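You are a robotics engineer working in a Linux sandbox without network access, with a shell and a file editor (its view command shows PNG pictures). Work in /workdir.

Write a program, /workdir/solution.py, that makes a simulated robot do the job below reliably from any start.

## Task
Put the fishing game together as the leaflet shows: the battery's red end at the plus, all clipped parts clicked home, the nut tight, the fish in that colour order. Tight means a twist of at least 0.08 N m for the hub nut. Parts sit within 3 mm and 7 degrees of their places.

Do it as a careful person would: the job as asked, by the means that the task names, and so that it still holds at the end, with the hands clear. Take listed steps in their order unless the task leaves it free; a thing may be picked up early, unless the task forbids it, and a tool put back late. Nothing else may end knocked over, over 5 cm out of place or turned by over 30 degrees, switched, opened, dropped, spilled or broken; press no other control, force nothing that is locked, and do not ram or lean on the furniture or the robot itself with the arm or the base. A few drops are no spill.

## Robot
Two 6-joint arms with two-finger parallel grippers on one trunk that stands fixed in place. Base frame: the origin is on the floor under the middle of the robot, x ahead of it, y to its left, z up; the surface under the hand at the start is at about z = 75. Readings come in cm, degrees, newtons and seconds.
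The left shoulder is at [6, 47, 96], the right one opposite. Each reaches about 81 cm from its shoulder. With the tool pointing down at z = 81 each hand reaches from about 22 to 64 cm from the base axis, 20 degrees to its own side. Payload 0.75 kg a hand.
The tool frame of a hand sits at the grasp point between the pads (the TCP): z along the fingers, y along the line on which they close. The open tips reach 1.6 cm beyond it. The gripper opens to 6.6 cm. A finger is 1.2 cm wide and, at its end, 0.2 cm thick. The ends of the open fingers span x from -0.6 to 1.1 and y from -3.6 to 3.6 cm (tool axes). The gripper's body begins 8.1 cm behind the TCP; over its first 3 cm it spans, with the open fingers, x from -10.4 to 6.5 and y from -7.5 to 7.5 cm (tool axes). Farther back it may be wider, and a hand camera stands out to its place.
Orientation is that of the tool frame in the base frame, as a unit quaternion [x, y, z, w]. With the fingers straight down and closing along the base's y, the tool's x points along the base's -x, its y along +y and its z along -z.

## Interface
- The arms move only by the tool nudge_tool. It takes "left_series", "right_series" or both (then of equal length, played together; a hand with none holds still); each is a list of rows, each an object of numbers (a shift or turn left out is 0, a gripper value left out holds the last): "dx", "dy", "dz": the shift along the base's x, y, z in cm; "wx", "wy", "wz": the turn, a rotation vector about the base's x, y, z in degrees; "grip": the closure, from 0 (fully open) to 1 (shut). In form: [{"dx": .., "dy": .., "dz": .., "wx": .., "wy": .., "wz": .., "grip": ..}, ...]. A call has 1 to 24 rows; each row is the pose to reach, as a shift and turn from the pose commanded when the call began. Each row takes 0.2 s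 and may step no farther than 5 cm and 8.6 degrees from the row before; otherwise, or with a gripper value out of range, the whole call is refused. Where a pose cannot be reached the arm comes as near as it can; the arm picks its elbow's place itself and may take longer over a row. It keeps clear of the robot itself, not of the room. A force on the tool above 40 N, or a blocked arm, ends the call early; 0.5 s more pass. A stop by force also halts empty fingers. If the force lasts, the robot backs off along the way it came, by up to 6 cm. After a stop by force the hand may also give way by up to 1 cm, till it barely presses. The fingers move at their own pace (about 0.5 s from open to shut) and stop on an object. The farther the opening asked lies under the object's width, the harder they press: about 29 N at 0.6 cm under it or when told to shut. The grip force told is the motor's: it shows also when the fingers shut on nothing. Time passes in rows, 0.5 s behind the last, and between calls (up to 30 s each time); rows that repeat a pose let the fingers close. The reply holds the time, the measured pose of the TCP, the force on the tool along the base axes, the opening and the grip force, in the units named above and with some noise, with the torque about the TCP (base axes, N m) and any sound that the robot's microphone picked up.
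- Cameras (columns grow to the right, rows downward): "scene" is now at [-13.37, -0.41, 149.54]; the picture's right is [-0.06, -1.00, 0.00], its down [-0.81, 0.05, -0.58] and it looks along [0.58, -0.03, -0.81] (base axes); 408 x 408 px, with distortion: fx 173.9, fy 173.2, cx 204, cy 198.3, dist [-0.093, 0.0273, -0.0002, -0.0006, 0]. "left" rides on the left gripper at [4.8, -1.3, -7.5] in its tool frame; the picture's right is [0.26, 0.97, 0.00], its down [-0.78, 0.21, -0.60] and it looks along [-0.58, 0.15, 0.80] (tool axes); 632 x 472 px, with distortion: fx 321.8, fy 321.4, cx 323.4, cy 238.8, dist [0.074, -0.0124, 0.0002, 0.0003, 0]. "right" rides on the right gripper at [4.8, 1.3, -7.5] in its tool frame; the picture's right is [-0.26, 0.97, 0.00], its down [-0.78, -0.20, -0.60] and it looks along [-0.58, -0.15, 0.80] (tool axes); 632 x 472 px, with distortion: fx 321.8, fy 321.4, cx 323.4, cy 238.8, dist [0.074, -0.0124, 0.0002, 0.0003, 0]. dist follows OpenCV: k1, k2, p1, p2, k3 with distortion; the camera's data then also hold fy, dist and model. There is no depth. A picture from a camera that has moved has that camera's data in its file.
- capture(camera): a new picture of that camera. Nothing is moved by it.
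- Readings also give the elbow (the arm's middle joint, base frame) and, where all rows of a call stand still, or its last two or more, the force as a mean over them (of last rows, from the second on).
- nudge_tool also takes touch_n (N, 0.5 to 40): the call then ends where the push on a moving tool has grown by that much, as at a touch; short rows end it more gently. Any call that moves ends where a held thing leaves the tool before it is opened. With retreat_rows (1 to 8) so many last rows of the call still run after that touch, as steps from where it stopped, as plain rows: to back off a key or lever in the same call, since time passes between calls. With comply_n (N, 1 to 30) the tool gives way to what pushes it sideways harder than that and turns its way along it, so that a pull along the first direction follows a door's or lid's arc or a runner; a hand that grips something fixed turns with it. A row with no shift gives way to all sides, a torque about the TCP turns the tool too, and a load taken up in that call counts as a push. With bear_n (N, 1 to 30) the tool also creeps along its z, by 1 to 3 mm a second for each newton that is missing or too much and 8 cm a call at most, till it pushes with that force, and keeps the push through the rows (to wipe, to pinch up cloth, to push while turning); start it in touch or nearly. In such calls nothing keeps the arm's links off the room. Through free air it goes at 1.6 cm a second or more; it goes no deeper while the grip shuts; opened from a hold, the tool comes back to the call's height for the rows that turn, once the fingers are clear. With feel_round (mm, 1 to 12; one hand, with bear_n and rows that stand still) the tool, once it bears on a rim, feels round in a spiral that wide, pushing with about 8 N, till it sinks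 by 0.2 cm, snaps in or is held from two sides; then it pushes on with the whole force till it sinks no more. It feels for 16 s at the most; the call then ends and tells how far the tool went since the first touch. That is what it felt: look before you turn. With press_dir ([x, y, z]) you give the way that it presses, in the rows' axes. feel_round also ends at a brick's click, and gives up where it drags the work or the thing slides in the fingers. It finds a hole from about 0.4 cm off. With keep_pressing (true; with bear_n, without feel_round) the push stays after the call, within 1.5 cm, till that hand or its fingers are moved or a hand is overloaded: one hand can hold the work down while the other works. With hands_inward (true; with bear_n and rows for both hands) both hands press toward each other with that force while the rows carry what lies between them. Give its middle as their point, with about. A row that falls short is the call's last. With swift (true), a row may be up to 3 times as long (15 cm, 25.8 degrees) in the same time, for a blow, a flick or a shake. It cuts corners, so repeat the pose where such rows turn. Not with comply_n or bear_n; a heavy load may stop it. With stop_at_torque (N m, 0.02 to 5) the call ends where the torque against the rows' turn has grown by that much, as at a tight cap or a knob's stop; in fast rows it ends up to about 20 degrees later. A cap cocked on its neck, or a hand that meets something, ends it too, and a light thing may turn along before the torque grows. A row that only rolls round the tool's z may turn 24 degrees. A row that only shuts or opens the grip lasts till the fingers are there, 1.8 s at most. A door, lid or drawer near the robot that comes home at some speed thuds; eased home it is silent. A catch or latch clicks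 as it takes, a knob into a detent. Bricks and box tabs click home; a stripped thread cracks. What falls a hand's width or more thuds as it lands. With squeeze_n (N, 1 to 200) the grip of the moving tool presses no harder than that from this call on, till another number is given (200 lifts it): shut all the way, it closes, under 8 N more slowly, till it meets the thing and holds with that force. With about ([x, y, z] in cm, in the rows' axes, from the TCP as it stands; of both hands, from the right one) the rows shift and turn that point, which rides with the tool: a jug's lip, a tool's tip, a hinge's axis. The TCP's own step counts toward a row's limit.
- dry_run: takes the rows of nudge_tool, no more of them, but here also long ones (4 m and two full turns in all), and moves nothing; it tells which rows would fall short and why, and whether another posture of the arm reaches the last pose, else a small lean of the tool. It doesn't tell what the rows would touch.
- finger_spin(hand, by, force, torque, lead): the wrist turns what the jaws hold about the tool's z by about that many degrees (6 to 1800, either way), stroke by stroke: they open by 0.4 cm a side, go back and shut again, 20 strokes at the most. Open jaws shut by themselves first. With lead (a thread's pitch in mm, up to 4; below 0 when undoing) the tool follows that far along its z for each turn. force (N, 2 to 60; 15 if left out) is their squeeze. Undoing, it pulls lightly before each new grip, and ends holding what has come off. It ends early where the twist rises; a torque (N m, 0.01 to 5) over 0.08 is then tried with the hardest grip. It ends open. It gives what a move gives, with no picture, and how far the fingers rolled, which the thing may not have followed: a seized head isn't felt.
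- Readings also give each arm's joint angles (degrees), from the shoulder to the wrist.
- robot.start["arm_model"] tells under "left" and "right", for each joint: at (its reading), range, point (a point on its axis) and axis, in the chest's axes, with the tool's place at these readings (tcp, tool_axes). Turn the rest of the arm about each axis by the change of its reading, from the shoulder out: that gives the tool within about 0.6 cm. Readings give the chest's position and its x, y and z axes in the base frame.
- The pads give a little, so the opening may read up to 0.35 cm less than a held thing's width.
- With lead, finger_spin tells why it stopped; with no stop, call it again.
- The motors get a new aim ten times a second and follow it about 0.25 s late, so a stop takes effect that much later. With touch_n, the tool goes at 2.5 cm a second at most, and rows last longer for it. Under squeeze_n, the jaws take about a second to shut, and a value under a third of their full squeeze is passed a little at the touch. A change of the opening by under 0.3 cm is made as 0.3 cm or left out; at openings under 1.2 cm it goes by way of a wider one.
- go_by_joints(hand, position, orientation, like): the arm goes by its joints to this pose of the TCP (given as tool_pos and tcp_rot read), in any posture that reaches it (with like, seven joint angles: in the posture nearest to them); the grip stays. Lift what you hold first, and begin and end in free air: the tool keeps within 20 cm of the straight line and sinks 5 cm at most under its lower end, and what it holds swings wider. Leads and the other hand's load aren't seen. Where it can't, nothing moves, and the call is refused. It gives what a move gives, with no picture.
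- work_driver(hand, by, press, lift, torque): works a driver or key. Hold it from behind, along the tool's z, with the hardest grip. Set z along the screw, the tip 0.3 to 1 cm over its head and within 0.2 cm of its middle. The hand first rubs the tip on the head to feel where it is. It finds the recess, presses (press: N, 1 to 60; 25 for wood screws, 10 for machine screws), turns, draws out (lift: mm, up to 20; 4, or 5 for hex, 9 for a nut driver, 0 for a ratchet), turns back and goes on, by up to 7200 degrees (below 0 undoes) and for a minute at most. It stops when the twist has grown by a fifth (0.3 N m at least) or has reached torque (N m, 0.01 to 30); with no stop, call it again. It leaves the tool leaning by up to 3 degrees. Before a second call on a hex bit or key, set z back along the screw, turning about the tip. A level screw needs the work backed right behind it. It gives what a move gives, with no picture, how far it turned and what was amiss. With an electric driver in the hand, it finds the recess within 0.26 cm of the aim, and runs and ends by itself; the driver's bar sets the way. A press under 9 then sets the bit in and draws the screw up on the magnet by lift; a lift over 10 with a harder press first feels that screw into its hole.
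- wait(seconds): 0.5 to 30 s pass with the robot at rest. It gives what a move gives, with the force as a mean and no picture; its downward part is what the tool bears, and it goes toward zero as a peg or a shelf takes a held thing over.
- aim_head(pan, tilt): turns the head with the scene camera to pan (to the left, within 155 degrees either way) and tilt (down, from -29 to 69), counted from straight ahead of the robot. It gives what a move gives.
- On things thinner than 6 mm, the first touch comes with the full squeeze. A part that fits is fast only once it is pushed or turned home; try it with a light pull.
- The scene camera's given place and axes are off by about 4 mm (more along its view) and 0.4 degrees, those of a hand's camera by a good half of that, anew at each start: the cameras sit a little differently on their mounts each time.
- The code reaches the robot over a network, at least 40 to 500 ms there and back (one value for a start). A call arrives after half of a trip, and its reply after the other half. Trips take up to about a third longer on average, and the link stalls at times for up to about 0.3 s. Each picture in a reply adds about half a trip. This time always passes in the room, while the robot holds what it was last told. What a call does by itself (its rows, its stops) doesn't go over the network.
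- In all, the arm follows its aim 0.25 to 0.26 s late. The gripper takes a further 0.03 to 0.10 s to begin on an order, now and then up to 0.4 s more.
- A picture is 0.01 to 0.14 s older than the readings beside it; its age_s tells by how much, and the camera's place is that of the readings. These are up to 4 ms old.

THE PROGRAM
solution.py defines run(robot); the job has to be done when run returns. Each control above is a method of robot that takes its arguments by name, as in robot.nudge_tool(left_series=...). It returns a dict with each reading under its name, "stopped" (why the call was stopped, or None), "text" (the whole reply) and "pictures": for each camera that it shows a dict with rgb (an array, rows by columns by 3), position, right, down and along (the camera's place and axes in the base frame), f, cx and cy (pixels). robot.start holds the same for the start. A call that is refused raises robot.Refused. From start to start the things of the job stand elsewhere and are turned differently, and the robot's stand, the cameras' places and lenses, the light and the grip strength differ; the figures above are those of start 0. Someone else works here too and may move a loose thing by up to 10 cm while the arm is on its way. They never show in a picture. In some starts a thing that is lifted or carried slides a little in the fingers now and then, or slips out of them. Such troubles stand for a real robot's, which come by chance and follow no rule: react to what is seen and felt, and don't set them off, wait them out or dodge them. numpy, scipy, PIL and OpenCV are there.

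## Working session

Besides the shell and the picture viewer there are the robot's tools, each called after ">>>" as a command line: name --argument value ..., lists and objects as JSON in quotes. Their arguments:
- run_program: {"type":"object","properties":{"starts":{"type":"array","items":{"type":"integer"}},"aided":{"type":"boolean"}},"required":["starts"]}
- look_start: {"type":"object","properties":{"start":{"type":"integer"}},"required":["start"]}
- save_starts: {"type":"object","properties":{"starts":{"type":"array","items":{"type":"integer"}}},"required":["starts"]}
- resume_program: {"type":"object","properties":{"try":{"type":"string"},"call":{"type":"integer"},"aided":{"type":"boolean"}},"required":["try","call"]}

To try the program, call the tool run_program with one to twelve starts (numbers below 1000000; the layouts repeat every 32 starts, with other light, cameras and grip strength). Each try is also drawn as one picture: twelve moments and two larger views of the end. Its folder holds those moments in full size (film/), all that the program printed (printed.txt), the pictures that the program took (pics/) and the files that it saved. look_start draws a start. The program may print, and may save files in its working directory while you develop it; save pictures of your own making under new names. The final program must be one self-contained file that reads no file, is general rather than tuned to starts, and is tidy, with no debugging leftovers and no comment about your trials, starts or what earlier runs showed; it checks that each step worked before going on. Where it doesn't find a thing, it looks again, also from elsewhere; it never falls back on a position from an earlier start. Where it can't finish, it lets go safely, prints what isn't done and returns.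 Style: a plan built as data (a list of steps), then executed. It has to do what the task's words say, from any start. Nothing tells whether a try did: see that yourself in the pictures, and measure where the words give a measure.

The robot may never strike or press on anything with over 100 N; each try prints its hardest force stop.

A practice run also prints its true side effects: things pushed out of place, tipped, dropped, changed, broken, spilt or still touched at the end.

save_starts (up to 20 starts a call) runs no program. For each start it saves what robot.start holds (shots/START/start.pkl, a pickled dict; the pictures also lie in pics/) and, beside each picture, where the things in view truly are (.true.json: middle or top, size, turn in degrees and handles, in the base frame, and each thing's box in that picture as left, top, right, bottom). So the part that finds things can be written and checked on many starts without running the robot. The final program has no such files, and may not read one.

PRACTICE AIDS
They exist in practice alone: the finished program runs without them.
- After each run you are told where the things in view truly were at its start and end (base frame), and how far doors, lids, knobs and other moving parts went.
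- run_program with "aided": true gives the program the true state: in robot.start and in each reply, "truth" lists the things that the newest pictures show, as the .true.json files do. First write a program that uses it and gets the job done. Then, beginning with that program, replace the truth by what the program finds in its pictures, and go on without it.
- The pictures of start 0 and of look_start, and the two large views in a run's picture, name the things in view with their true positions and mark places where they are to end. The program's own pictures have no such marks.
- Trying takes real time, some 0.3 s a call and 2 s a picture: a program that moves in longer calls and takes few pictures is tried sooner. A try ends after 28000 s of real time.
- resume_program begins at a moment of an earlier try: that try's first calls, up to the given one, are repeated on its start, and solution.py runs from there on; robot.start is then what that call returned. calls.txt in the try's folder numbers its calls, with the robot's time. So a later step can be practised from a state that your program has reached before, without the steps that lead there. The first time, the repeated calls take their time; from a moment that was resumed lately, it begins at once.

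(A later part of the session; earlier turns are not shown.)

```bash
cd /workdir; cat src/d_arm.py
```

```text
# ---------------------------------------------------------------- room to move in

class Terrain:
    """The height of everything on the table, widened by several margins."""
    CELL, CORNER, SIZE = .1, np.array([-28., -62.]), (700, 1240)
    MARGINS = .1, .4, 1.3

    def __init__(self, bodies, ground=None):
        self.heights = np.zeros(self.SIZE, np.float32) if ground is None else ground.heights.copy()
        for shape, where in bodies:
            for solid in shape.solids:
                self.add(solid, where)
        self.widened = {}

    def add(self, solid, where):
        corners = (carry(where, solid.corners)[:, :2] - self.CORNER) / self.CELL
        low = np.clip(np.floor(corners.min(0)), 0, self.SIZE).astype(int)
        high = np.clip(np.ceil(corners.max(0)) + 1, 0, self.SIZE).astype(int)
        xs, ys = (np.arange(low[k], high[k]) * self.CELL + self.CORNER[k] - where[k, 3] for k in (0, 1))
        top, bottom = np.full((len(xs), len(ys)), 99.), np.full((len(xs), len(ys)), -99.)
        for (a, b, c), d in zip(solid.planes[:, :3] @ where[:3, :3].T, solid.planes[:, 3]):
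            level = (.03 - d - a * xs[:, None] - b * ys) / (c if abs(c) > 1e-4 else 1e-4)
            top, bottom = (np.minimum(top, level), bottom) if c > -1e-4 else (top, np.maximum(bottom, level))
        patch = self.heights[low[0]:high[0], low[1]:high[1]]
        np.maximum(patch, np.where(top >= bottom, top + where[2, 3] - .03, 0), out=patch)

    def height(self, points, level=None):
        if level is not None and level not in self.widened:
            across = 2 * round(self.MARGINS[level] / self.CELL) + 1
            self.widened[level] = cv2.dilate(self.heights, cv2.getStructuringElement(cv2.MORPH_ELLIPSE, (across,) * 2))
        cells = np.clip((points[..., :2] - self.CORNER) / self.CELL + .5, 0, np.subtract(self.SIZE, 1)).astype(int)
        return (self.heights if level is None else self.widened[level])[cells[..., 0], cells[..., 1]]

    def headroom(self, poses, points, level):
        points = carry(poses, points)
        return (points[..., 2] - self.height(points, level)).min(-1)

    def hand_room(self, poses, opening, extra=0):
        """How far the hand is above what lies under it; extra widens the margins."""
        parts = zip(hand_points(round(opening, 1)), (0, .3, 1))
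        return np.min([self.headroom(poses, points, min(level + extra, 2)) - spare
                       for level, (points, spare) in enumerate(parts)], 0)


# ---------------------------------------------------------------- the arms

UPPER_ARM, FOREARM, HAND = np.array([5.955, 0, 30]), 30., 20.
LONGEST = norm(UPPER_ARM) + FOREARM
JOINT_RANGE = np.array([(-170, 170), (-95, 67), (26, 170), (-160, 160), (12, 119), (-169, 169)]) * DEG
CAMERA_MOUNTS = {1: twisted(np.array([4.77, -1.27, -7.5, -.544, -.419, 1.264])),
                 -1: twisted(np.array([4.77, 1.27, -7.52, -.449, -.583, 1.76]))}
# How far the joints' zeros, the shoulder and the camera's mount may be off at first.
ERROR_SPREAD = np.r_[np.array([1, 1, 1, 3, 3, 3]) * DEG, 2, 2, 1, np.array([.6, .6, 3]) * DEG,
                     .2, .2, .5, np.array([.2, .2, .2]) * DEG]
STIFFNESS = np.array([1.3, 4, 4, 1.3, 1.3, 1.3]) * 100 / DEG
FINE_JOINTS = [1, 3, 4, 5]


def about(axis, angles):
    out = np.zeros(np.shape(angles) + (3, 3))
    a, b = (axis + 1) % 3, (axis + 2) % 3
    out[..., axis, axis] = 1
    out[..., a, a] = out[..., b, b] = np.cos(angles)
    out[..., b, a] = np.sin(angles)
    out[..., a, b] = -out[..., b, a]
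    return out


def forward(q):
    """The tool's pose, seen from the shoulder."""
    q = np.moveaxis(q, -1, 0)
    upper = about(2, q[0]) @ about(1, q[1])
    fore = upper @ about(1, q[2] - np.pi / 2)
    hand = fore @ about(0, q[3]) @ about(1, q[4]) @ about(0, q[5])
    return pose(upper @ UPPER_ARM + fore[..., 0] * FOREARM + hand[..., 0] * HAND, hand @ about(1, np.pi / 2))


def backward(tool):
    """Joint angles for tool poses seen from the shoulder; the elbow is straight where they are out of reach."""
    wrist = tool[..., :3, 3] - HAND * tool[..., :3, 2]
    a, b, c = norm(UPPER_ARM), FOREARM, np.minimum(norm(wrist), LONGEST - 1e-6)
    rise = np.arctan2(wrist[..., 2], norm(wrist[..., :2])) + np.arccos(np.clip((a * a + c * c - b * b) / (2 * a * c), -1, 1))
    crook = np.arctan2(UPPER_ARM[0], UPPER_ARM[2])
    q0, q1 = np.arctan2(wrist[..., 1], wrist[..., 0]), np.pi / 2 - rise - crook
    q2 = np.pi - np.arccos(np.clip((a * a + b * b - c * c) / (2 * a * b), -1, 1)) + crook
    w = about(1, np.pi / 2 - q1 - q2) @ about(2, -q0) @ tool[..., :3, :3] @ about(1, -np.pi / 2)
    return np.stack([q0, q1, q2, np.arctan2(w[..., 1, 0], -w[..., 2, 0]), np.arccos(np.clip(w[..., 0, 0], -1, 1)),
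                     np.arctan2(w[..., 0, 1], w[..., 0, 2])], -1)


def slopes_of(q):
    """The tool's shift and turn for each joint's turn, a row for each joint."""
    return gap(forward(q + 1e-5 * np.eye(6)), forward(q)) / 1e-5


def in_range(q):
    return ((q > JOINT_RANGE[:, 0]) & (q < JOINT_RANGE[:, 1])).all(-1)


def lag(q, direction):
    """How far the soft joints stay behind their command: by weight, and by friction against their direction."""
    slope = q[..., 1] + q[..., 2] - np.pi / 2
    elbow = (UPPER_ARM[0] * np.cos(q[..., 1]) + UPPER_ARM[2] * np.sin(q[..., 1])) / 30
    fore = np.cos(slope)
    hand = (fore * np.cos(q[..., 4]) - np.sin(slope) * np.cos(q[..., 3]) * np.sin(q[..., 4])) / 3
    shoulder, nothing = 3 * elbow + 2 * fore + hand, np.zeros_like(fore)
    roll = -fore * np.sin(q[..., 3]) * np.sin(q[..., 4]) / 3
    bend = (fore * np.cos(q[..., 3]) * np.cos(q[..., 4]) - np.sin(slope) * np.sin(q[..., 4])) / 3
    weight = np.stack([nothing, .47 + .232 * shoulder, .28 * (2 * fore + hand), 2 * roll, 1.35 * bend, nothing], -1)
    friction = np.array([.28, .06, .36, .09, .05, .33]) + shoulder[..., None] * np.array([0, .155, 0, 0, 0, 0])
    return (friction * direction - weight) * DEG


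def tool_rotation(yaw, lean=0., sway=0.):
    """Fingers down with the camera toward the robot, then leaning away from the camera, sideways, and turned."""
    return about(2, yaw) @ about(1, -lean) @ about(0, sway) @ np.diag([-1., 1, -1])


class Arm:
    """One arm: where its hand truly is in the work frame, and how to get it somewhere."""

    def __init__(self, robot, name, stand):
        self.robot, self.name = robot, name
        self.side = 1 if name == 'left' else -1
        self.shoulder = np.array([6, 47 * self.side, 96.])
        self.stand = stand @ pose(self.shoulder)
        self.set_errors(np.zeros(18))
        self.sightings, self.biases, self.tint = [], [np.zeros(3)], np.zeros(3, np.float32)
        self.read(robot.start)
        self.load, self.clicks = None, 0
        self.anchor()

    def set_errors(self, errors):
        self.errors = errors
        self.frame = self.stand @ twisted(errors[6:12])
        self.mount = CAMERA_MOUNTS[self.side] @ twisted(errors[12:])

    def follow_base(self, where):
        """The base was seen at this pose, where the work frame has to have it at its origin."""
        self.stand = inverse(where) @ self.stand
        self.set_errors(self.errors)

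    def read(self, reply):
        """Join the rounded readings of the joints and of the tool's pose."""
        self.reply, self.opening = reply, reply[self.name + '_width']
        self.told = pose(reply[self.name + '_tool_pos'] - self.shoulder,
                         Rotation.from_quat(reply[self.name + '_tcp_rot']).as_matrix())
        joints = np.delete(reply[self.name + '_joint angles'], 2) * DEG * [-self.side, 1, 1, -self.side, 1, -self.side]
        weights = np.repeat([.07, .7], 3)
        slopes = slopes_of(joints) * weights
        joints += np.linalg.solve(slopes @ slopes.T + np.eye(6), slopes @ (gap(self.told, forward(joints)) * weights))
        self.angles = backward(shifted(forward(joints), -np.median(self.biases[-15:], 0)))

    def tool_at(self, angles):
        return self.frame @ forward(angles + self.errors[:6])

    def angles_for(self, tool):
        return backward(inverse(self.frame) @ tool) - self.errors[:6]

    @property
    def tool(self):
        return self.tool_at(self.angles)

    @property
    def tuned(self):
        return len(self.sightings) > 6

    def call(self, control, **arguments):
        try:
            self.read(getattr(self.robot, control)(**arguments))
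        except self.robot.Refused as refusal:
            raise Trouble(f'{control} was refused: {refusal}') from None
        if any(sound in self.reply.get('heard', '') for sound in ('snap', 'click')):
            self.clicks += 1
        return self.reply

    def follow(self, path, opening=None, free=True, extra=0, **options):
        """Send the joints along a path of rows, each commanded ahead by their lag. free: it ends without touch."""
        directions, last = [], self.angles
        for angles in path:
            moving = abs(angles - last) > .03 * DEG
            self.direction = np.where(moving, np.sign(angles - last), self.direction)
            last = np.where(moving, angles, last)
            directions.append(self.direction)
        arrived = self.send(path + lag(path, np.array(directions)) + extra, opening, **options)
        if arrived and free:
            self.rebase(self.doubt)
        return arrived

    def bend(self, angles, point):
        """How far the command has to lead the joints for each newton straight down at a point of the tool."""
        slopes = slopes_of(angles)
        return -(slopes[:, :3] + np.cross(slopes[:, 3:], forward(angles)[:3, :3] @ point)) @ self.frame[2, :3] / STIFFNESS

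    def press(self, goal, force, point=PAD):
        """Go to a tool pose and push straight down there, with so many newtons at a point of the tool."""
        path = self.line(goal, .25)
        forces = np.r_[np.zeros(len(path)), np.linspace(0, force, int(force / 5) + 2)[1:], force]
        path = path[np.minimum(np.arange(len(forces)), len(path) - 1)]
        return self.follow(path, free=False, extra=np.outer(forces, self.bend(path[-1], point)))

    def relax(self, opening=None, **options):
        """Command the pose that the hand has, so that it neither pushes nor creeps."""
        self.direction = np.zeros(6)
        self.send([self.angles + lag(self.angles, 0)], opening, **options)

    def anchor(self):
        """Relax by an absolute command, after which the command is known exactly."""
        self.direction = np.zeros(6)
        self.rebase()
        tool, self.doubt = forward(self.aim), .35
        self.call('go_by_joints', hand=self.name, like=self.reply[self.name + '_joint angles'],
                  position=(tool[:3, 3] + self.shoulder + np.median(self.biases[-15:], 0)).tolist(),
                  orientation=Rotation.from_matrix(tool[:3, :3]).as_quat().tolist())

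    def send(self, aims, opening=None, **options):
        """Command these joint angles row by row; False if the arm fell short or made a stop that was asked for."""
        corners = np.array([self.aim, *aims])
        steps = gap(forward(corners[1:]), forward(corners[:-1]))
        counts = np.maximum(norm(steps[:, :3]) / 4.5, norm(steps[:, 3:]) / (8 * DEG)).astype(int) + 1
        aims = np.concatenate([np.linspace(a, b, count + 1)[1:] for a, b, count in zip(corners, corners[1:], counts)])
        for first in range(0, len(aims), 24):
            steps = gap(forward(aims[first:first + 24]), forward(self.aim)) / np.repeat([1, DEG], 3)
            rows = [dict(zip(('dx', 'dy', 'dz', 'wx', 'wy', 'wz'), step)) for step in steps.tolist()]
            if opening is not None:
                rows = [dict(row, grip=float(np.clip(1 - opening / WIDEST, 0, 1))) for row in rows]
            self.call('nudge_tool', **{self.name + '_series': rows}, **options)
            self.aim = aims[first + len(rows) - 1]
            stopped = self.reply['stopped']
            if stopped or 'out of reach' in self.reply['text']:
                print('  STOP', stopped, [l for l in self.reply['text'].splitlines() if 'reach' in l], file=LOG)
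                self.anchor()
                if stopped and not options.keys() & {'stop_at_torque', 'touch_n'}:
                    raise Trouble(f'the {self.name} arm {stopped}')
                return False
        return True

    def miss(self, goal, point):
        """From a point that rides with the tool to where it would be with the tool at the goal."""
        return (carry(goal, point[None]) - carry(self.tool, point[None]))[0]

    def line(self, goal, step):
        """Rows straight to a tool pose."""
        start = self.tool
        shift, twist = goal[:3, 3] - start[:3, 3], turn_vector(goal[:3, :3] @ start[:3, :3].T)
        count = int(max(norm(shift) / step, norm(twist) / (5 * DEG)) + .99) or 1
        return self.angles_for(np.array([shifted(spun(start, twist * k / count), shift * k / count)
                                         for k in range(1, count + 1)]))

    def glide(self, goal, step=1., opening=None, **options):
        return self.follow(self.line(goal, step), opening, **options)

    def fine_turns(self, angles, point, shift, roll=0.):
        """The turns of the joints that shift a point of the tool and roll it. Only the shoulder's pitch and the
        wrist take part: the other joints stick and jump, so they are left at rest."""
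        tool, slopes = self.tool_at(angles), slopes_of(angles + self.errors[:6])[FINE_JOINTS]
        shifts, turns = slopes[:, :3] @ self.frame[:3, :3].T, slopes[:, 3:] @ self.frame[:3, :3].T
        out = np.zeros(6)
        out[FINE_JOINTS] = np.linalg.solve(np.c_[shifts + np.cross(turns, tool[:3, :3] @ point), turns @ tool[:3, 2]].T,
                                           np.r_[shift, roll])
        return out

    def inch(self, goal, point, **options):
        """Bring a point of the tool exactly to where the goal has it, sideways first."""
        path, end, drop = [self.angles], carry(goal, point[None])[0], self.miss(goal, point)[2]
        for share in np.linspace(1, 0, int(abs(drop) / .25) + 2)[1:]:
            tool = self.tool_at(path[-1])
            path.append(path[-1] + self.fine_turns(path[-1], point, end - share * drop * Z - carry(tool, point[None])[0],
                                                   gap(goal, tool)[3:] @ tool[:3, 2]))
        self.direction[[0, 2]] = 0
        return self.follow(np.array(path[1:]), **options)

    def rub(self, shift, point):
        """Shift a point of the tool slowly, and keep the push that it has."""
        self.send(self.aim + np.linspace(0, self.fine_turns(self.angles, point, shift), 4)[1:])

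    def approach(self, goal, point):
        """Come down to a tool pose in steps that get finer."""
        self.glide(shifted(goal, .7 * Z), .5)
        for height in (.3, 0):
            self.inch(shifted(goal, height * Z), point)

    def grip(self, opening, **options):
        """Move the fingers while the arm rests."""
        if self.direction.any():
            self.relax(opening, **options)
        self.send([self.aim], opening, **options)

    def twist(self):
        """The torque that the wrist bears about the tool's z, its own friction included."""
        return abs(np.dot(self.reply[self.name + '_torque'], self.told[:3, 2]))

    def rebase(self, share=1):
        """The joints tell where the command stands: believe them by this share, and less so the next time."""
        told = self.angles + lag(self.angles, self.direction)
        self.aim = told if share == 1 else self.aim + share * (told - self.aim)
        self.doubt = max(share / (1 + share), .35)

    def paced(self, corners, stride=3.5):
        """Rows along a line through these joint angles, easing in and out."""
        corners = np.array(corners)
        shares = np.linspace(0, len(corners) - 1, 20 * len(corners))

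        def along(at):
            return np.stack([np.interp(at, np.arange(len(corners)), column) for column in corners.T], -1)

        tools = forward(along(shares))
        turns = Rotation.from_matrix(tools[1:, :3, :3] @ tools[:-1, :3, :3].transpose(0, 2, 1)).magnitude()
        effort = np.maximum(norm(np.diff(tools[:, :3, 3], axis=0)) / stride, turns / (6.3 * DEG))
        effort = np.r_[0, np.cumsum(effort + 1e-9)]
        count = int(effort[-1] + 2.5)
        speeds = np.minimum(np.minimum(np.arange(1, count + 1) / 1.5, np.arange(count, 0, -1) / 2.5), 1)
        return along(np.interp(np.cumsum(speeds) / speeds.sum() * effort[-1], effort, shares))

    def raised(self, angles, height):
        """The same hand higher up, drawn in as far as the reach demands."""
        tool = shifted(forward(angles), Z * height)
        wrist = tool[:3, 3] - HAND * tool[:3, 2]
        excess = norm(wrist[:2]) - np.sqrt(max((LONGEST - 1) ** 2 - wrist[2] ** 2, 1))
        return backward(shifted(tool, -max(excess, 0) * unit(wrist * [1, 1, 0]))) if height else angles

    def travel(self, goal, terrain, load=None, opening=None):
        """Go to these joint angles over everything in the way; load: points of a held thing in the tool frame."""
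        def clear(angles):
            tools = self.tool_at(angles)
            room = np.minimum(*(terrain.hand_room(tools, width, 2) for width in (self.opening, opening or self.opening)))
            return (room if load is None else np.minimum(room, terrain.headroom(tools, load, 2))).min() > 1.2

        lifts = [next((h for h in range(12) if clear(self.raised(end, h))), 12) for end in (self.angles, goal)]
        for extra in (0, 1.5, 3, 5, 8, 12, 18):
            tops = [self.raised(end, lift + extra) for end, lift in zip((self.angles, goal), lifts)]
            if clear(np.linspace(*tops, 40)):
                break
        path = self.paced([self.angles, *tops, goal])
        if not (self.follow(path, opening) or self.follow(self.paced([self.angles, tops[1], goal]), opening)):
            raise Trouble(f'the {self.name} arm does not get where it should')

    def picture(self):
        shot = self.robot.capture(camera=self.name)['pictures'][self.name]
        told = shifted(camera_pose(shot), -self.shoulder) @ inverse(CAMERA_MOUNTS[self.side])
        if angle_between(told[:3, 2], self.told[:3, 2]) < .15 * DEG:
            self.biases.append(self.told[:3, 3] - told[:3, 3])
        view = View(shot, None, self.tint)
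        self.angles = backward(told)
        view.arm, view.angles = self, self.angles
        self.place(view)
        view.where, placed = self.mount, view.where
        for side, span in itertools.product((1, -1), zip(FINGER[:-1, 0], FINGER[1:, 0])):
            corners = [(x, side * y, z) for z in span for x, y in itertools.product(*finger_section(z, self.opening))]
            outline = cv2.convexHull(view.project(np.array(corners)).clip(-4000, 4000).astype(np.int32))
            cv2.fillConvexPoly(view.open, outline, 0)
        view.open, view.where = cv2.erode(view.open, np.ones((7, 7), np.uint8)), placed
        return view

    def place(self, view):
        view.where = self.tool_at(view.angles) @ self.mount

    def sight(self, view, fit):
        """Take in where a picture showed the base, and work out the arm's errors anew."""
        information = fit.firmness @ np.linalg.inv(np.eye(6) + leeway(.02, .03) @ fit.firmness)
        values, vectors = np.linalg.eigh(information)
        self.sightings.append((view.angles, view.where, fit.where, (vectors * np.sqrt(values.clip(0))).T))
        angles, assumed, seen, roots = map(np.array, zip(*self.sightings))

        def misfits(errors):
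            self.set_errors(errors)
            expected = assumed @ inverse(self.tool_at(angles) @ self.mount)
            return np.r_[(roots @ gap(expected, seen)[..., None]).ravel(), errors / ERROR_SPREAD]

        for loss in ('linear', 'cauchy')[len(angles) > 6:][:1]:
            result = least_squares(misfits, self.errors, x_scale=ERROR_SPREAD, loss=loss, f_scale=3, max_nfev=8)
        self.set_errors(result.x)
        self.place(view)
        return result

    def viewpoint(self, target, yaw, lean, distance, terrain, sway=0):
        """Joint angles for looking at the target, as nearly as can be from the side asked for."""
        offsets = np.array(list(itertools.product(range(-90, 91, 15), range(-30, 51, 8), (1, .85, 1.15, 1.35, 1.6))))
        tools = pose(rotation=tool_rotation(yaw + offsets[:, 0] * DEG, lean + offsets[:, 1] * DEG, sway))
        cameras = tools @ self.mount
        sight = unit(cameras[:, :3, :3] @ [0, -.3, 1])
        tools = shifted(tools, target - cameras[:, :3, 3] - distance * offsets[:, 2:] * sight)
        angles = self.angles_for(tools)
        cost = (offsets[:, 0] / 30) ** 2 + (offsets[:, 1] / 15) ** 2 + (np.log(offsets[:, 2]) / .2) ** 2
        for k in np.argsort(cost):
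            if in_range(angles[k]) and terrain.hand_room(tools[k], WIDEST, 2) > 1.5:
                return angles[k]
        return None

    def bearing(self, point):
        """The direction in which the arm reaches toward a point."""
        offset = point - self.frame[:3, 3]
        return np.arctan2(offset[1], offset[0])
```

```bash
cd /workdir; cat src/ef_finding.py src/f_bench.py
```

```text
# ---------------------------------------------------------------- finding the parts

SURE = .45
BARE = Terrain([(Shape(BOARD.solids[:1] + BASE.solids, spacing=5), np.eye(4))])


def votes(views, low, high, cell, paints):
    """For each cell of a box and each paint: how well the views, the near and steep ones most, show that paint there."""
    cells = np.stack(np.meshgrid(*[np.arange(a, b, cell) for a, b in zip(low, high)], indexing='ij'), -1)
    flat = cells.reshape(-1, 3)
    total, weight = np.zeros((len(flat), len(paints)), np.float32), np.full((len(flat), 1), .25, np.float32)
    for view in views:
        pixels, sight = view.project(flat), view.where[:3, 3] - flat
        seen = np.flatnonzero(view.shows(pixels) & (norm(sight) < 45))
        column, row = (pixels[seen] + .5).astype(int).T
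        share = (np.minimum(25 / norm(sight[seen]), 1.2) ** 2 * unit(sight[seen])[:, 2].clip(0))[:, None]
        features = view.features(view.image[row, column])[:, None]
        total[seen] += share * likeness(features, list(paints)) * unlike_wood(features)
        weight[seen] += share
    return cells, (total / weight).reshape(*cells.shape[:3], -1)


def patches(cells, vote, radius):
    """The places where a vote stands out in a circle of about this radius, the clearest first."""
    size = radius / (cells[1, 0, 0, 0] - cells[0, 0, 0, 0])
    inner, outer = (gaussian_filter(vote, (k * size, k * size, 1.2), mode='nearest') for k in (.5, 1.5))
    relief = inner - outer
    peaks = (relief == maximum_filter(relief, (2 * int(size) + 1, 2 * int(size) + 1, 99))) & (relief > .07)
    return cells[peaks][np.argsort(-relief[peaks])]


def best_views(views, point, count):
    """Near views that show the point, from directions that differ."""
    views = [view for view in views if view.shows(view.project(point + .8 * np.r_[np.eye(3), -np.eye(3)])).all()]
    sights = np.array([view.where[:3, 3] - point for view in views]).reshape(-1, 3)
    merits, chosen = unit(sights)[:, 2].clip(0, .75) / norm(sights) ** 2, []
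    while len(chosen) < min(count, len(views)):
        chosen.append(merits.argmax())
        merits *= np.minimum(angle_between(sights, sights[chosen[-1]]) / (35 * DEG), 1) ** 2 - 1e-6
    return [views[k] for k in chosen]


def guesses(kind, spot, views, ground):
    """Poses in which the part fills the room that has its colours and no more, for each way in which it can lie or
    lean. It lies no lower than on the bare board and no higher than on the ground with all that stands there."""
    marks, rng = kind.marks, np.random.default_rng(0)
    cell, reach = max(.2, kind.span / 40), np.array([kind.span + 2, kind.span + 2, 4.5])
    grid = np.pad(votes(views, spot - reach, spot + reach, cell, marks.paints)[1].max(-1), 1)
    inner, shell = kind.shape.inner, kind.shape.scatter(.1, .6)
    strides = .4 + .12 * kind.shape.size * (kind.span > 5)

    def rises(poses):
        return [-terrain.headroom(poses, kind.points, None) for terrain in (BARE, ground)]

    def filling(poses, points):
        index = ((carry(poses, points) - spot + reach) / cell + 1.5).astype(int).clip(0, np.subtract(grid.shape, 1))
        return grid[index[..., 0], index[..., 1], index[..., 2]].mean(-1)

    def search(attitudes, count, axes):
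        poses = pose(spot + rng.normal(size=(len(attitudes), 3)) * [.3, .3, 1] - attitudes @ kind.mark, attitudes)
        for scale, spare in ((1, 3), (.7, 2), (.5, 1), (.3, 1), (.15, 1), (0, 1)):
            poses = shifted(poses, np.clip(0, *rises(poses))[:, None] * Z)
            merits = filling(poses, inner) - filling(poses, shell)
            poses, kept = poses[np.argsort(-merits)], []
            while len(poses) and len(kept) < count * spare:
                kept.append(poses[0])
                poses = poses[kind.unlikeness(poses, poses[0]) > 35 * DEG]
            twists = rng.normal(size=(50, 6)) * scale * (np.arange(50) > 0)[:, None]
            marked = np.array(kept)[:, None] @ shifted(np.eye(4), kind.mark + twists[:, :3] * strides)
            turns = Rotation.from_rotvec(twists[:, 3:] * axes * min(.3, .5 / kind.span)).as_matrix()
            poses = (pose(marked[..., :3, 3], turns @ marked[..., :3, :3]) @ pose(-kind.mark)).reshape(-1, 4, 4)
        return [(merits.max(), where) for where in kept]

    yaws = about(2, np.arange(0, 360, 3) * DEG)
    found = [guess for tilt in marks.lies for guess in search(yaws @ about(1, tilt * DEG), marks.guesses, Z)]
    if marks.leans:
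        attitudes = Rotation.random(400 * marks.guesses, 0).as_matrix()
        found += search(attitudes[attitudes[:, 2, 2] > np.cos(marks.leans * DEG)], 2 * marks.guesses, 1)
    least = max(.6 * max(merit for merit, _ in found), .12)
    for where in [where @ twin for merit, where in found if merit > least for twin in marks.twins]:
        lowest, highest = rises(where)
        for rise in np.linspace(lowest, highest, min(int((highest - lowest) / .5 + 1.5), 4)):
            yield shifted(where, rise * Z)


def fill(shape, where, views, others=()):
    """How well the pixels on which the shape should show have its paints."""
    total = count = 0
    for view in views:
        pixels = view.project(carry(where, shape.inner))
        pixels = pixels[view.shows(pixels)]
        rays, eye = view.rays(pixels), view.where[:3, 3]
        depth, paint, _ = cast([(shape, where)], eye, rays)
        shown = (paint >= 0) & (depth < cast(others, eye, rays)[0])
        if shown.any():
            features = view.features(view.colours(pixels[shown]))
            total += likeness(features, paint[shown]) @ unlike_wood(features)
            count += shown.sum()
    return total / (count + 5)


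def sighting(kind, starts, views, others):
    """The best fit from these first guesses; its score also tells how well the colours agree."""
    spread = leeway([.4, .4, .15], np.array([8, 8, 12]) * min(1, 3 / kind.span))
    fits = [fit_pose(kind.shape, where, views, spread, (7, 4) if kind.span < 5 else (16, 8, 4), most=80) for where in starts]
    fits = [fit_pose(kind.shape, fit.where, views, spread, (5, 3, 3), others)
            for fit in sorted(fits, key=lambda fit: -fit.score)[:3]]
    fit = max(fits, key=lambda fit: fit.score)
    share = fill(kind.shape, fit.where, views, others)
    return Part(kind, kind.plain(fit.where), fit.score * share)


def overlap(a, b):
    """Whether two (shape, pose) pairs take up the same room."""
    def within(one, other):
        return other[0].contains(carry(inverse(other[1]) @ one[1], one[0].inner)).mean()
    return max(within(a, b), within(b, a)) > .12


def pick(sightings, wanted, known, least):
    """The best sightings, no more of a kind than wanted and none in the room of another."""
    found, wanted = [], list(wanted)
    for one in sorted(sightings, key=lambda one: -one.score):
        if one.score > least and one.kind in wanted and not any(overlap(one.body, other.body) for other in known + found):
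            wanted.remove(one.kind)
            found.append(one)
    return found


def sightings(wanted, views, low, high, fixed, known):
    """Where these kinds of parts may be in a box of the work frame. known: the other parts."""
    kinds = sorted(dict.fromkeys(wanted), key=lambda kind: -kind.span)
    paints = sorted({kind.marks.paints[0] for kind in kinds})
    cells, vote = votes(views, low, high, .5, paints)
    ground, seen = Terrain(fixed + [part.body for part in known]), []
    vote *= ((cells[..., 2] > BARE.height(cells)) & (cells[..., 2] < ground.height(cells, 2) + 3.5))[..., None]
    for kind in kinds:
        spots = patches(cells, vote[..., paints.index(kind.marks.paints[0])], kind.marks.radius)
        tried = 0
        for spot in spots:
            sure = pick(seen, wanted, known, SURE)
            if tried == 10 or [one.kind for one in sure].count(kind) == wanted.count(kind):
                break
            seeing = best_views(views, spot, 6)
            taken = any(one.kind.shape.contains(carry(inverse(one.where), spot[None]), .3) for one in known + sure
                        if one.kind.marks.paints[0] in (*kind.marks.paints, WHITE, STEEL))
            starts = [] if taken or len(seeing) < 2 else list(guesses(kind, spot, seeing, ground))
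            if starts:
                seen.append(sighting(kind, starts, seeing[:4], fixed + [one.body for one in known + sure]))
                tried += 1
    return seen


# ---------------------------------------------------------------- the bench

PARKED = np.array([0, -25, 95, 0, 100, 0]) * DEG
# Looks: x and y of the target, turn from the arm's bearing, lean, sway, distance. The left arm mirrors the first set.
BASE_LOOKS = [(0, -3, -40, 0, 0, 30), (0, -6, 15, -15, 0, 26), (-2, -4, 70, 0, 15, 23), (-4, -4, 125, -20, 0, 22),
              (0, -4, 30, 25, -15, 22), (2, 0, -20, 30, 15, 25), (-4, -3, -75, 15, -15, 21),
              (-6, -2, -125, -15, 0, 22), (-10, -4, -40, -35, 0, 22)]
SIDE_LOOKS = {'right': [(-13, -22, -45, -10, 0, 25), (-14, -36, -20, -10, 0, 24), (-8, -30, -15, -10, 0, 23),
                        (3, -34, -80, -40, 0, 23), (22, -33, 35, -40, 0, 22), (2, -38, 100, 20, 0, 30)],
              'left': [(-18, 6, -10, -10, 0, 30), (-16, 12, -40, -10, 0, 24), (-8, 40, -100, 15, 0, 29),
                       (-14, 28, 30, -20, 0, 22), (0, 30, 65, -40, 0, 25), (-16, 20, 90, -10, 0, 22)]}
# Turn, lean and sway of the looks round one thing.
ROUND_LOOKS = [(-60, 0, -15), (0, -20, 0), (60, 0, 15)]
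FICKLE = 'cog', 'nut', 'motor'
UNKNOWN = Shape([box((-18, 28), (-55, 50), (0, 6), WOOD)], 20)
TABLE_TOP = np.array([-20, -54, 0]), np.array([32, 54, 9])


def find_base(shot):
    """The robot's pose in the work frame, roughly, from a picture of the head's camera."""
    view = View(shot, camera_pose(shot))
    xs, ys = np.arange(10, 90, .5), np.arange(-45, 45, .5)
    plane = np.stack(np.meshgrid(xs, ys, [75 + BASE_TOP], indexing='ij'), -1)[:, :, 0]
    features = view.features(view.colours(view.project(plane)))
    blue, label = likeness(features, BLUE), likeness(features, LABEL)
    patch = np.stack(np.meshgrid(*[np.arange(-20, 20.1, .5)] * 2, [0], indexing='ij'), -1)[:, :, 0]
    best = (.45, None)
    for yaw in np.arange(-30, 31, 3) * DEG:
        local = patch @ turn(Z * yaw)
        inside, near = ((abs(local[..., :2]) < half).all(-1) for half in ([10.4, 13.5], [14, 17]))
        sticker = (abs(local[..., :2] - [-5.5, -9]) < [1.5, 3.5]).all(-1)
        score = (cv2.filter2D(blue, -1, inside / inside.sum() - (near & ~inside) / (near & ~inside).sum())
                 + cv2.filter2D(label, -1, .2 * sticker / sticker.sum()))
        row, column = np.unravel_index(score.argmax(), score.shape)
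        if score.max() > best[0]:
            best = score.max(), inverse(pose((xs[row], ys[column], 75), turn(Z * yaw)))
    return best[1]


class Bench:
    """The two arms, and what they know of the things on the table."""

    def __init__(self, robot, wanted):
        self.robot, self.wanted, self.parts = robot, wanted, []
        stand = self.find_stand()
        self.arms = [Arm(robot, name, stand) for name in ('right', 'left')]
        self.fixed = [(BOARD, np.eye(4)), (BASE, np.eye(4)), (FITTINGS, np.eye(4))]
        self.ground = Terrain(self.fixed + [(CLUTTER, np.eye(4)), (PLATFORM, stand)])

    def find_stand(self):
        """Where the robot stands. If the base is not seen at once, the arms make way and the head looks about."""
        stand = find_base(self.robot.start['pictures']['scene'])
        for pan, tilt in ((0, 52), (15, 45), (-15, 45), (0, 62)):
            if stand is not None:
                break
            for name in ('right', 'left'):
                arm = Arm(self.robot, name, np.eye(4))
                arm.follow(arm.paced([arm.angles, PARKED]))
            self.robot.aim_head(pan=pan, tilt=tilt)
            stand = find_base(self.robot.capture(camera='scene')['pictures']['scene'])
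        if stand is None:
            raise Trouble('the base of the game is not to be seen')
        return stand

    def terrain(self, without=None):
        bodies = [part.body for part in self.parts if part is not without]
        return Terrain(bodies + [(UNKNOWN, np.eye(4))] * bool(self.missing()), self.ground)

    def missing(self):
        return list((Counter(self.wanted) - Counter(part.kind for part in self.parts)).elements())

    def around(self, part):
        """What may hide the part or lie behind it."""
        return self.fixed + [other.body for other in self.parts if other is not part and norm(other.place - part.place) < 14]

    def park(self, arm):
        if abs(arm.angles - PARKED).max() > 3 * DEG:
            arm.travel(PARKED, self.terrain())

    def make_way(self, arm):
        self.park(self.arms[arm is self.arms[0]])

    def look(self, arm, looks, height=2):
        """Take pictures, one for each look that the arm can reach."""
        self.make_way(arm)
        terrain = self.terrain()
        for x, y, yaw, lean, sway, distance in looks:
            target = np.array([x, y, height])
            angles = arm.viewpoint(target, arm.bearing(target) + yaw * DEG, lean * DEG, distance, terrain, sway * DEG)
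            if angles is not None:
                arm.travel(angles, terrain)
                yield arm.picture()

    def look_round(self, point, distance):
        arm = min(self.arms, key=lambda arm: norm(arm.frame[:3, 3] - point))
        return list(self.look(arm, [(*point[:2], *look, distance) for look in ROUND_LOOKS], point[2]))

    def check_base(self, view):
        """Tune the arm's errors on the base, as far as the picture shows it."""
        count = len(view.arm.sightings)
        spread, reaches = ((leeway(4, 5), (60, 30, 15, 8, 4, 3)) if count < 3 else
                           (leeway(1.5, 2), (30, 15, 8, 4, 3)) if count < 7 else (leeway(.5, .8), (8, 4, 3)))
        fit = fit_pose(BASE, np.eye(4), [view], spread, reaches, self.fixed[::2], 500)
        print(view.arm.name[0], round(fit.score, 2), end='; ', file=LOG)
        if fit.score > .2:
            view.arm.sight(view, fit)

    def find_tint(self, arm, views):
        """A camera's colour cast, by the board's wood."""
        pixels = np.stack(np.meshgrid(np.arange(10., 630, 20), np.arange(10., 470, 20)), -1).reshape(-1, 2)
        samples = [view.colours(pixels)[view.shows(pixels) & (paint == WOOD)] for view in views
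                   for _, paint, _ in [cast(self.fixed, view.where[:3, 3], view.rays(pixels))]]
        arm.tint[:2] = np.median(colour_features(np.concatenate(samples)), 0)[:2] - [.165, -.33]

    def survey(self, turn_by):
        """Pictures of the whole table. They also tune an arm that has not seen enough of the base yet."""
        views = []
        for arm in self.arms:
            mirror = np.array([1, 0, -1, 1, -1, 1] if arm.name == 'left' else [1] * 6)
            looks = np.r_[BASE_LOOKS * mirror, SIDE_LOOKS[arm.name]] + [0, 0, turn_by, 0, 0, 0]
            tuning, own = not arm.tuned, []
            for view in self.look(arm, looks):
                own.append(view)
                if tuning:
                    self.check_base(view)
            if tuning and arm.tuned:
                for view in own:
                    arm.place(view)
                self.find_tint(arm, own)
            views += own * arm.tuned
        return views

    def spot(self, views, low, high):
        """Add the missing parts that these views show in a box. Doubtful and small ones get a closer look first."""
        seen, likely = sightings(self.missing(), views, low, high, self.fixed, self.parts), []
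        self.parts += [one for one in pick(seen, self.missing(), self.parts, SURE) if one.kind.name not in FICKLE]
        for _ in range(3):
            for one in pick(seen, self.missing(), self.parts, .15):
                if pick([one], self.missing(), self.parts, 0):
                    mark = carry(one.where, one.kind.mark[None])[0]
                    reach = np.array([one.kind.marks.radius + 3] * 2 + [4])
                    close = self.look_round(mark, 15 + one.kind.span)
                    near = sightings(self.missing(), close, mark - reach, mark + reach, self.fixed, self.parts)
                    print('closer', one.kind.name, one.place.round(1), round(one.score, 2), len(close), [(p.kind.name, p.place.round(1).tolist(), round(float(p.score), 2)) for p in near], file=LOG)
                    DEBUG('closer', one, close)
                    self.parts += pick(near, self.missing(), self.parts, SURE)
                    seen, likely = [other for other in seen if norm(other.place - one.place) > 2], likely + near
        self.parts += pick(likely, self.missing(), self.parts, .27)
        DEBUG('stock', self, views)

    def take_stock(self, near=None):
        """Find the missing parts: about where one was last, then all over the table, and again from elsewhere."""
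        if near is not None:
            near = np.r_[near[:2], 2]
            self.spot(self.look_round(near, 32), np.maximum(near - 14, TABLE_TOP[0]), np.minimum(near + 14, TABLE_TOP[1]))
        for turn_by in (0, 35, -35):
            if self.missing() or not all(arm.tuned for arm in self.arms):
                self.spot(self.survey(turn_by), *TABLE_TOP)
        if not all(arm.tuned for arm in self.arms):
            raise Trouble('the hand cameras do not see the base')
```

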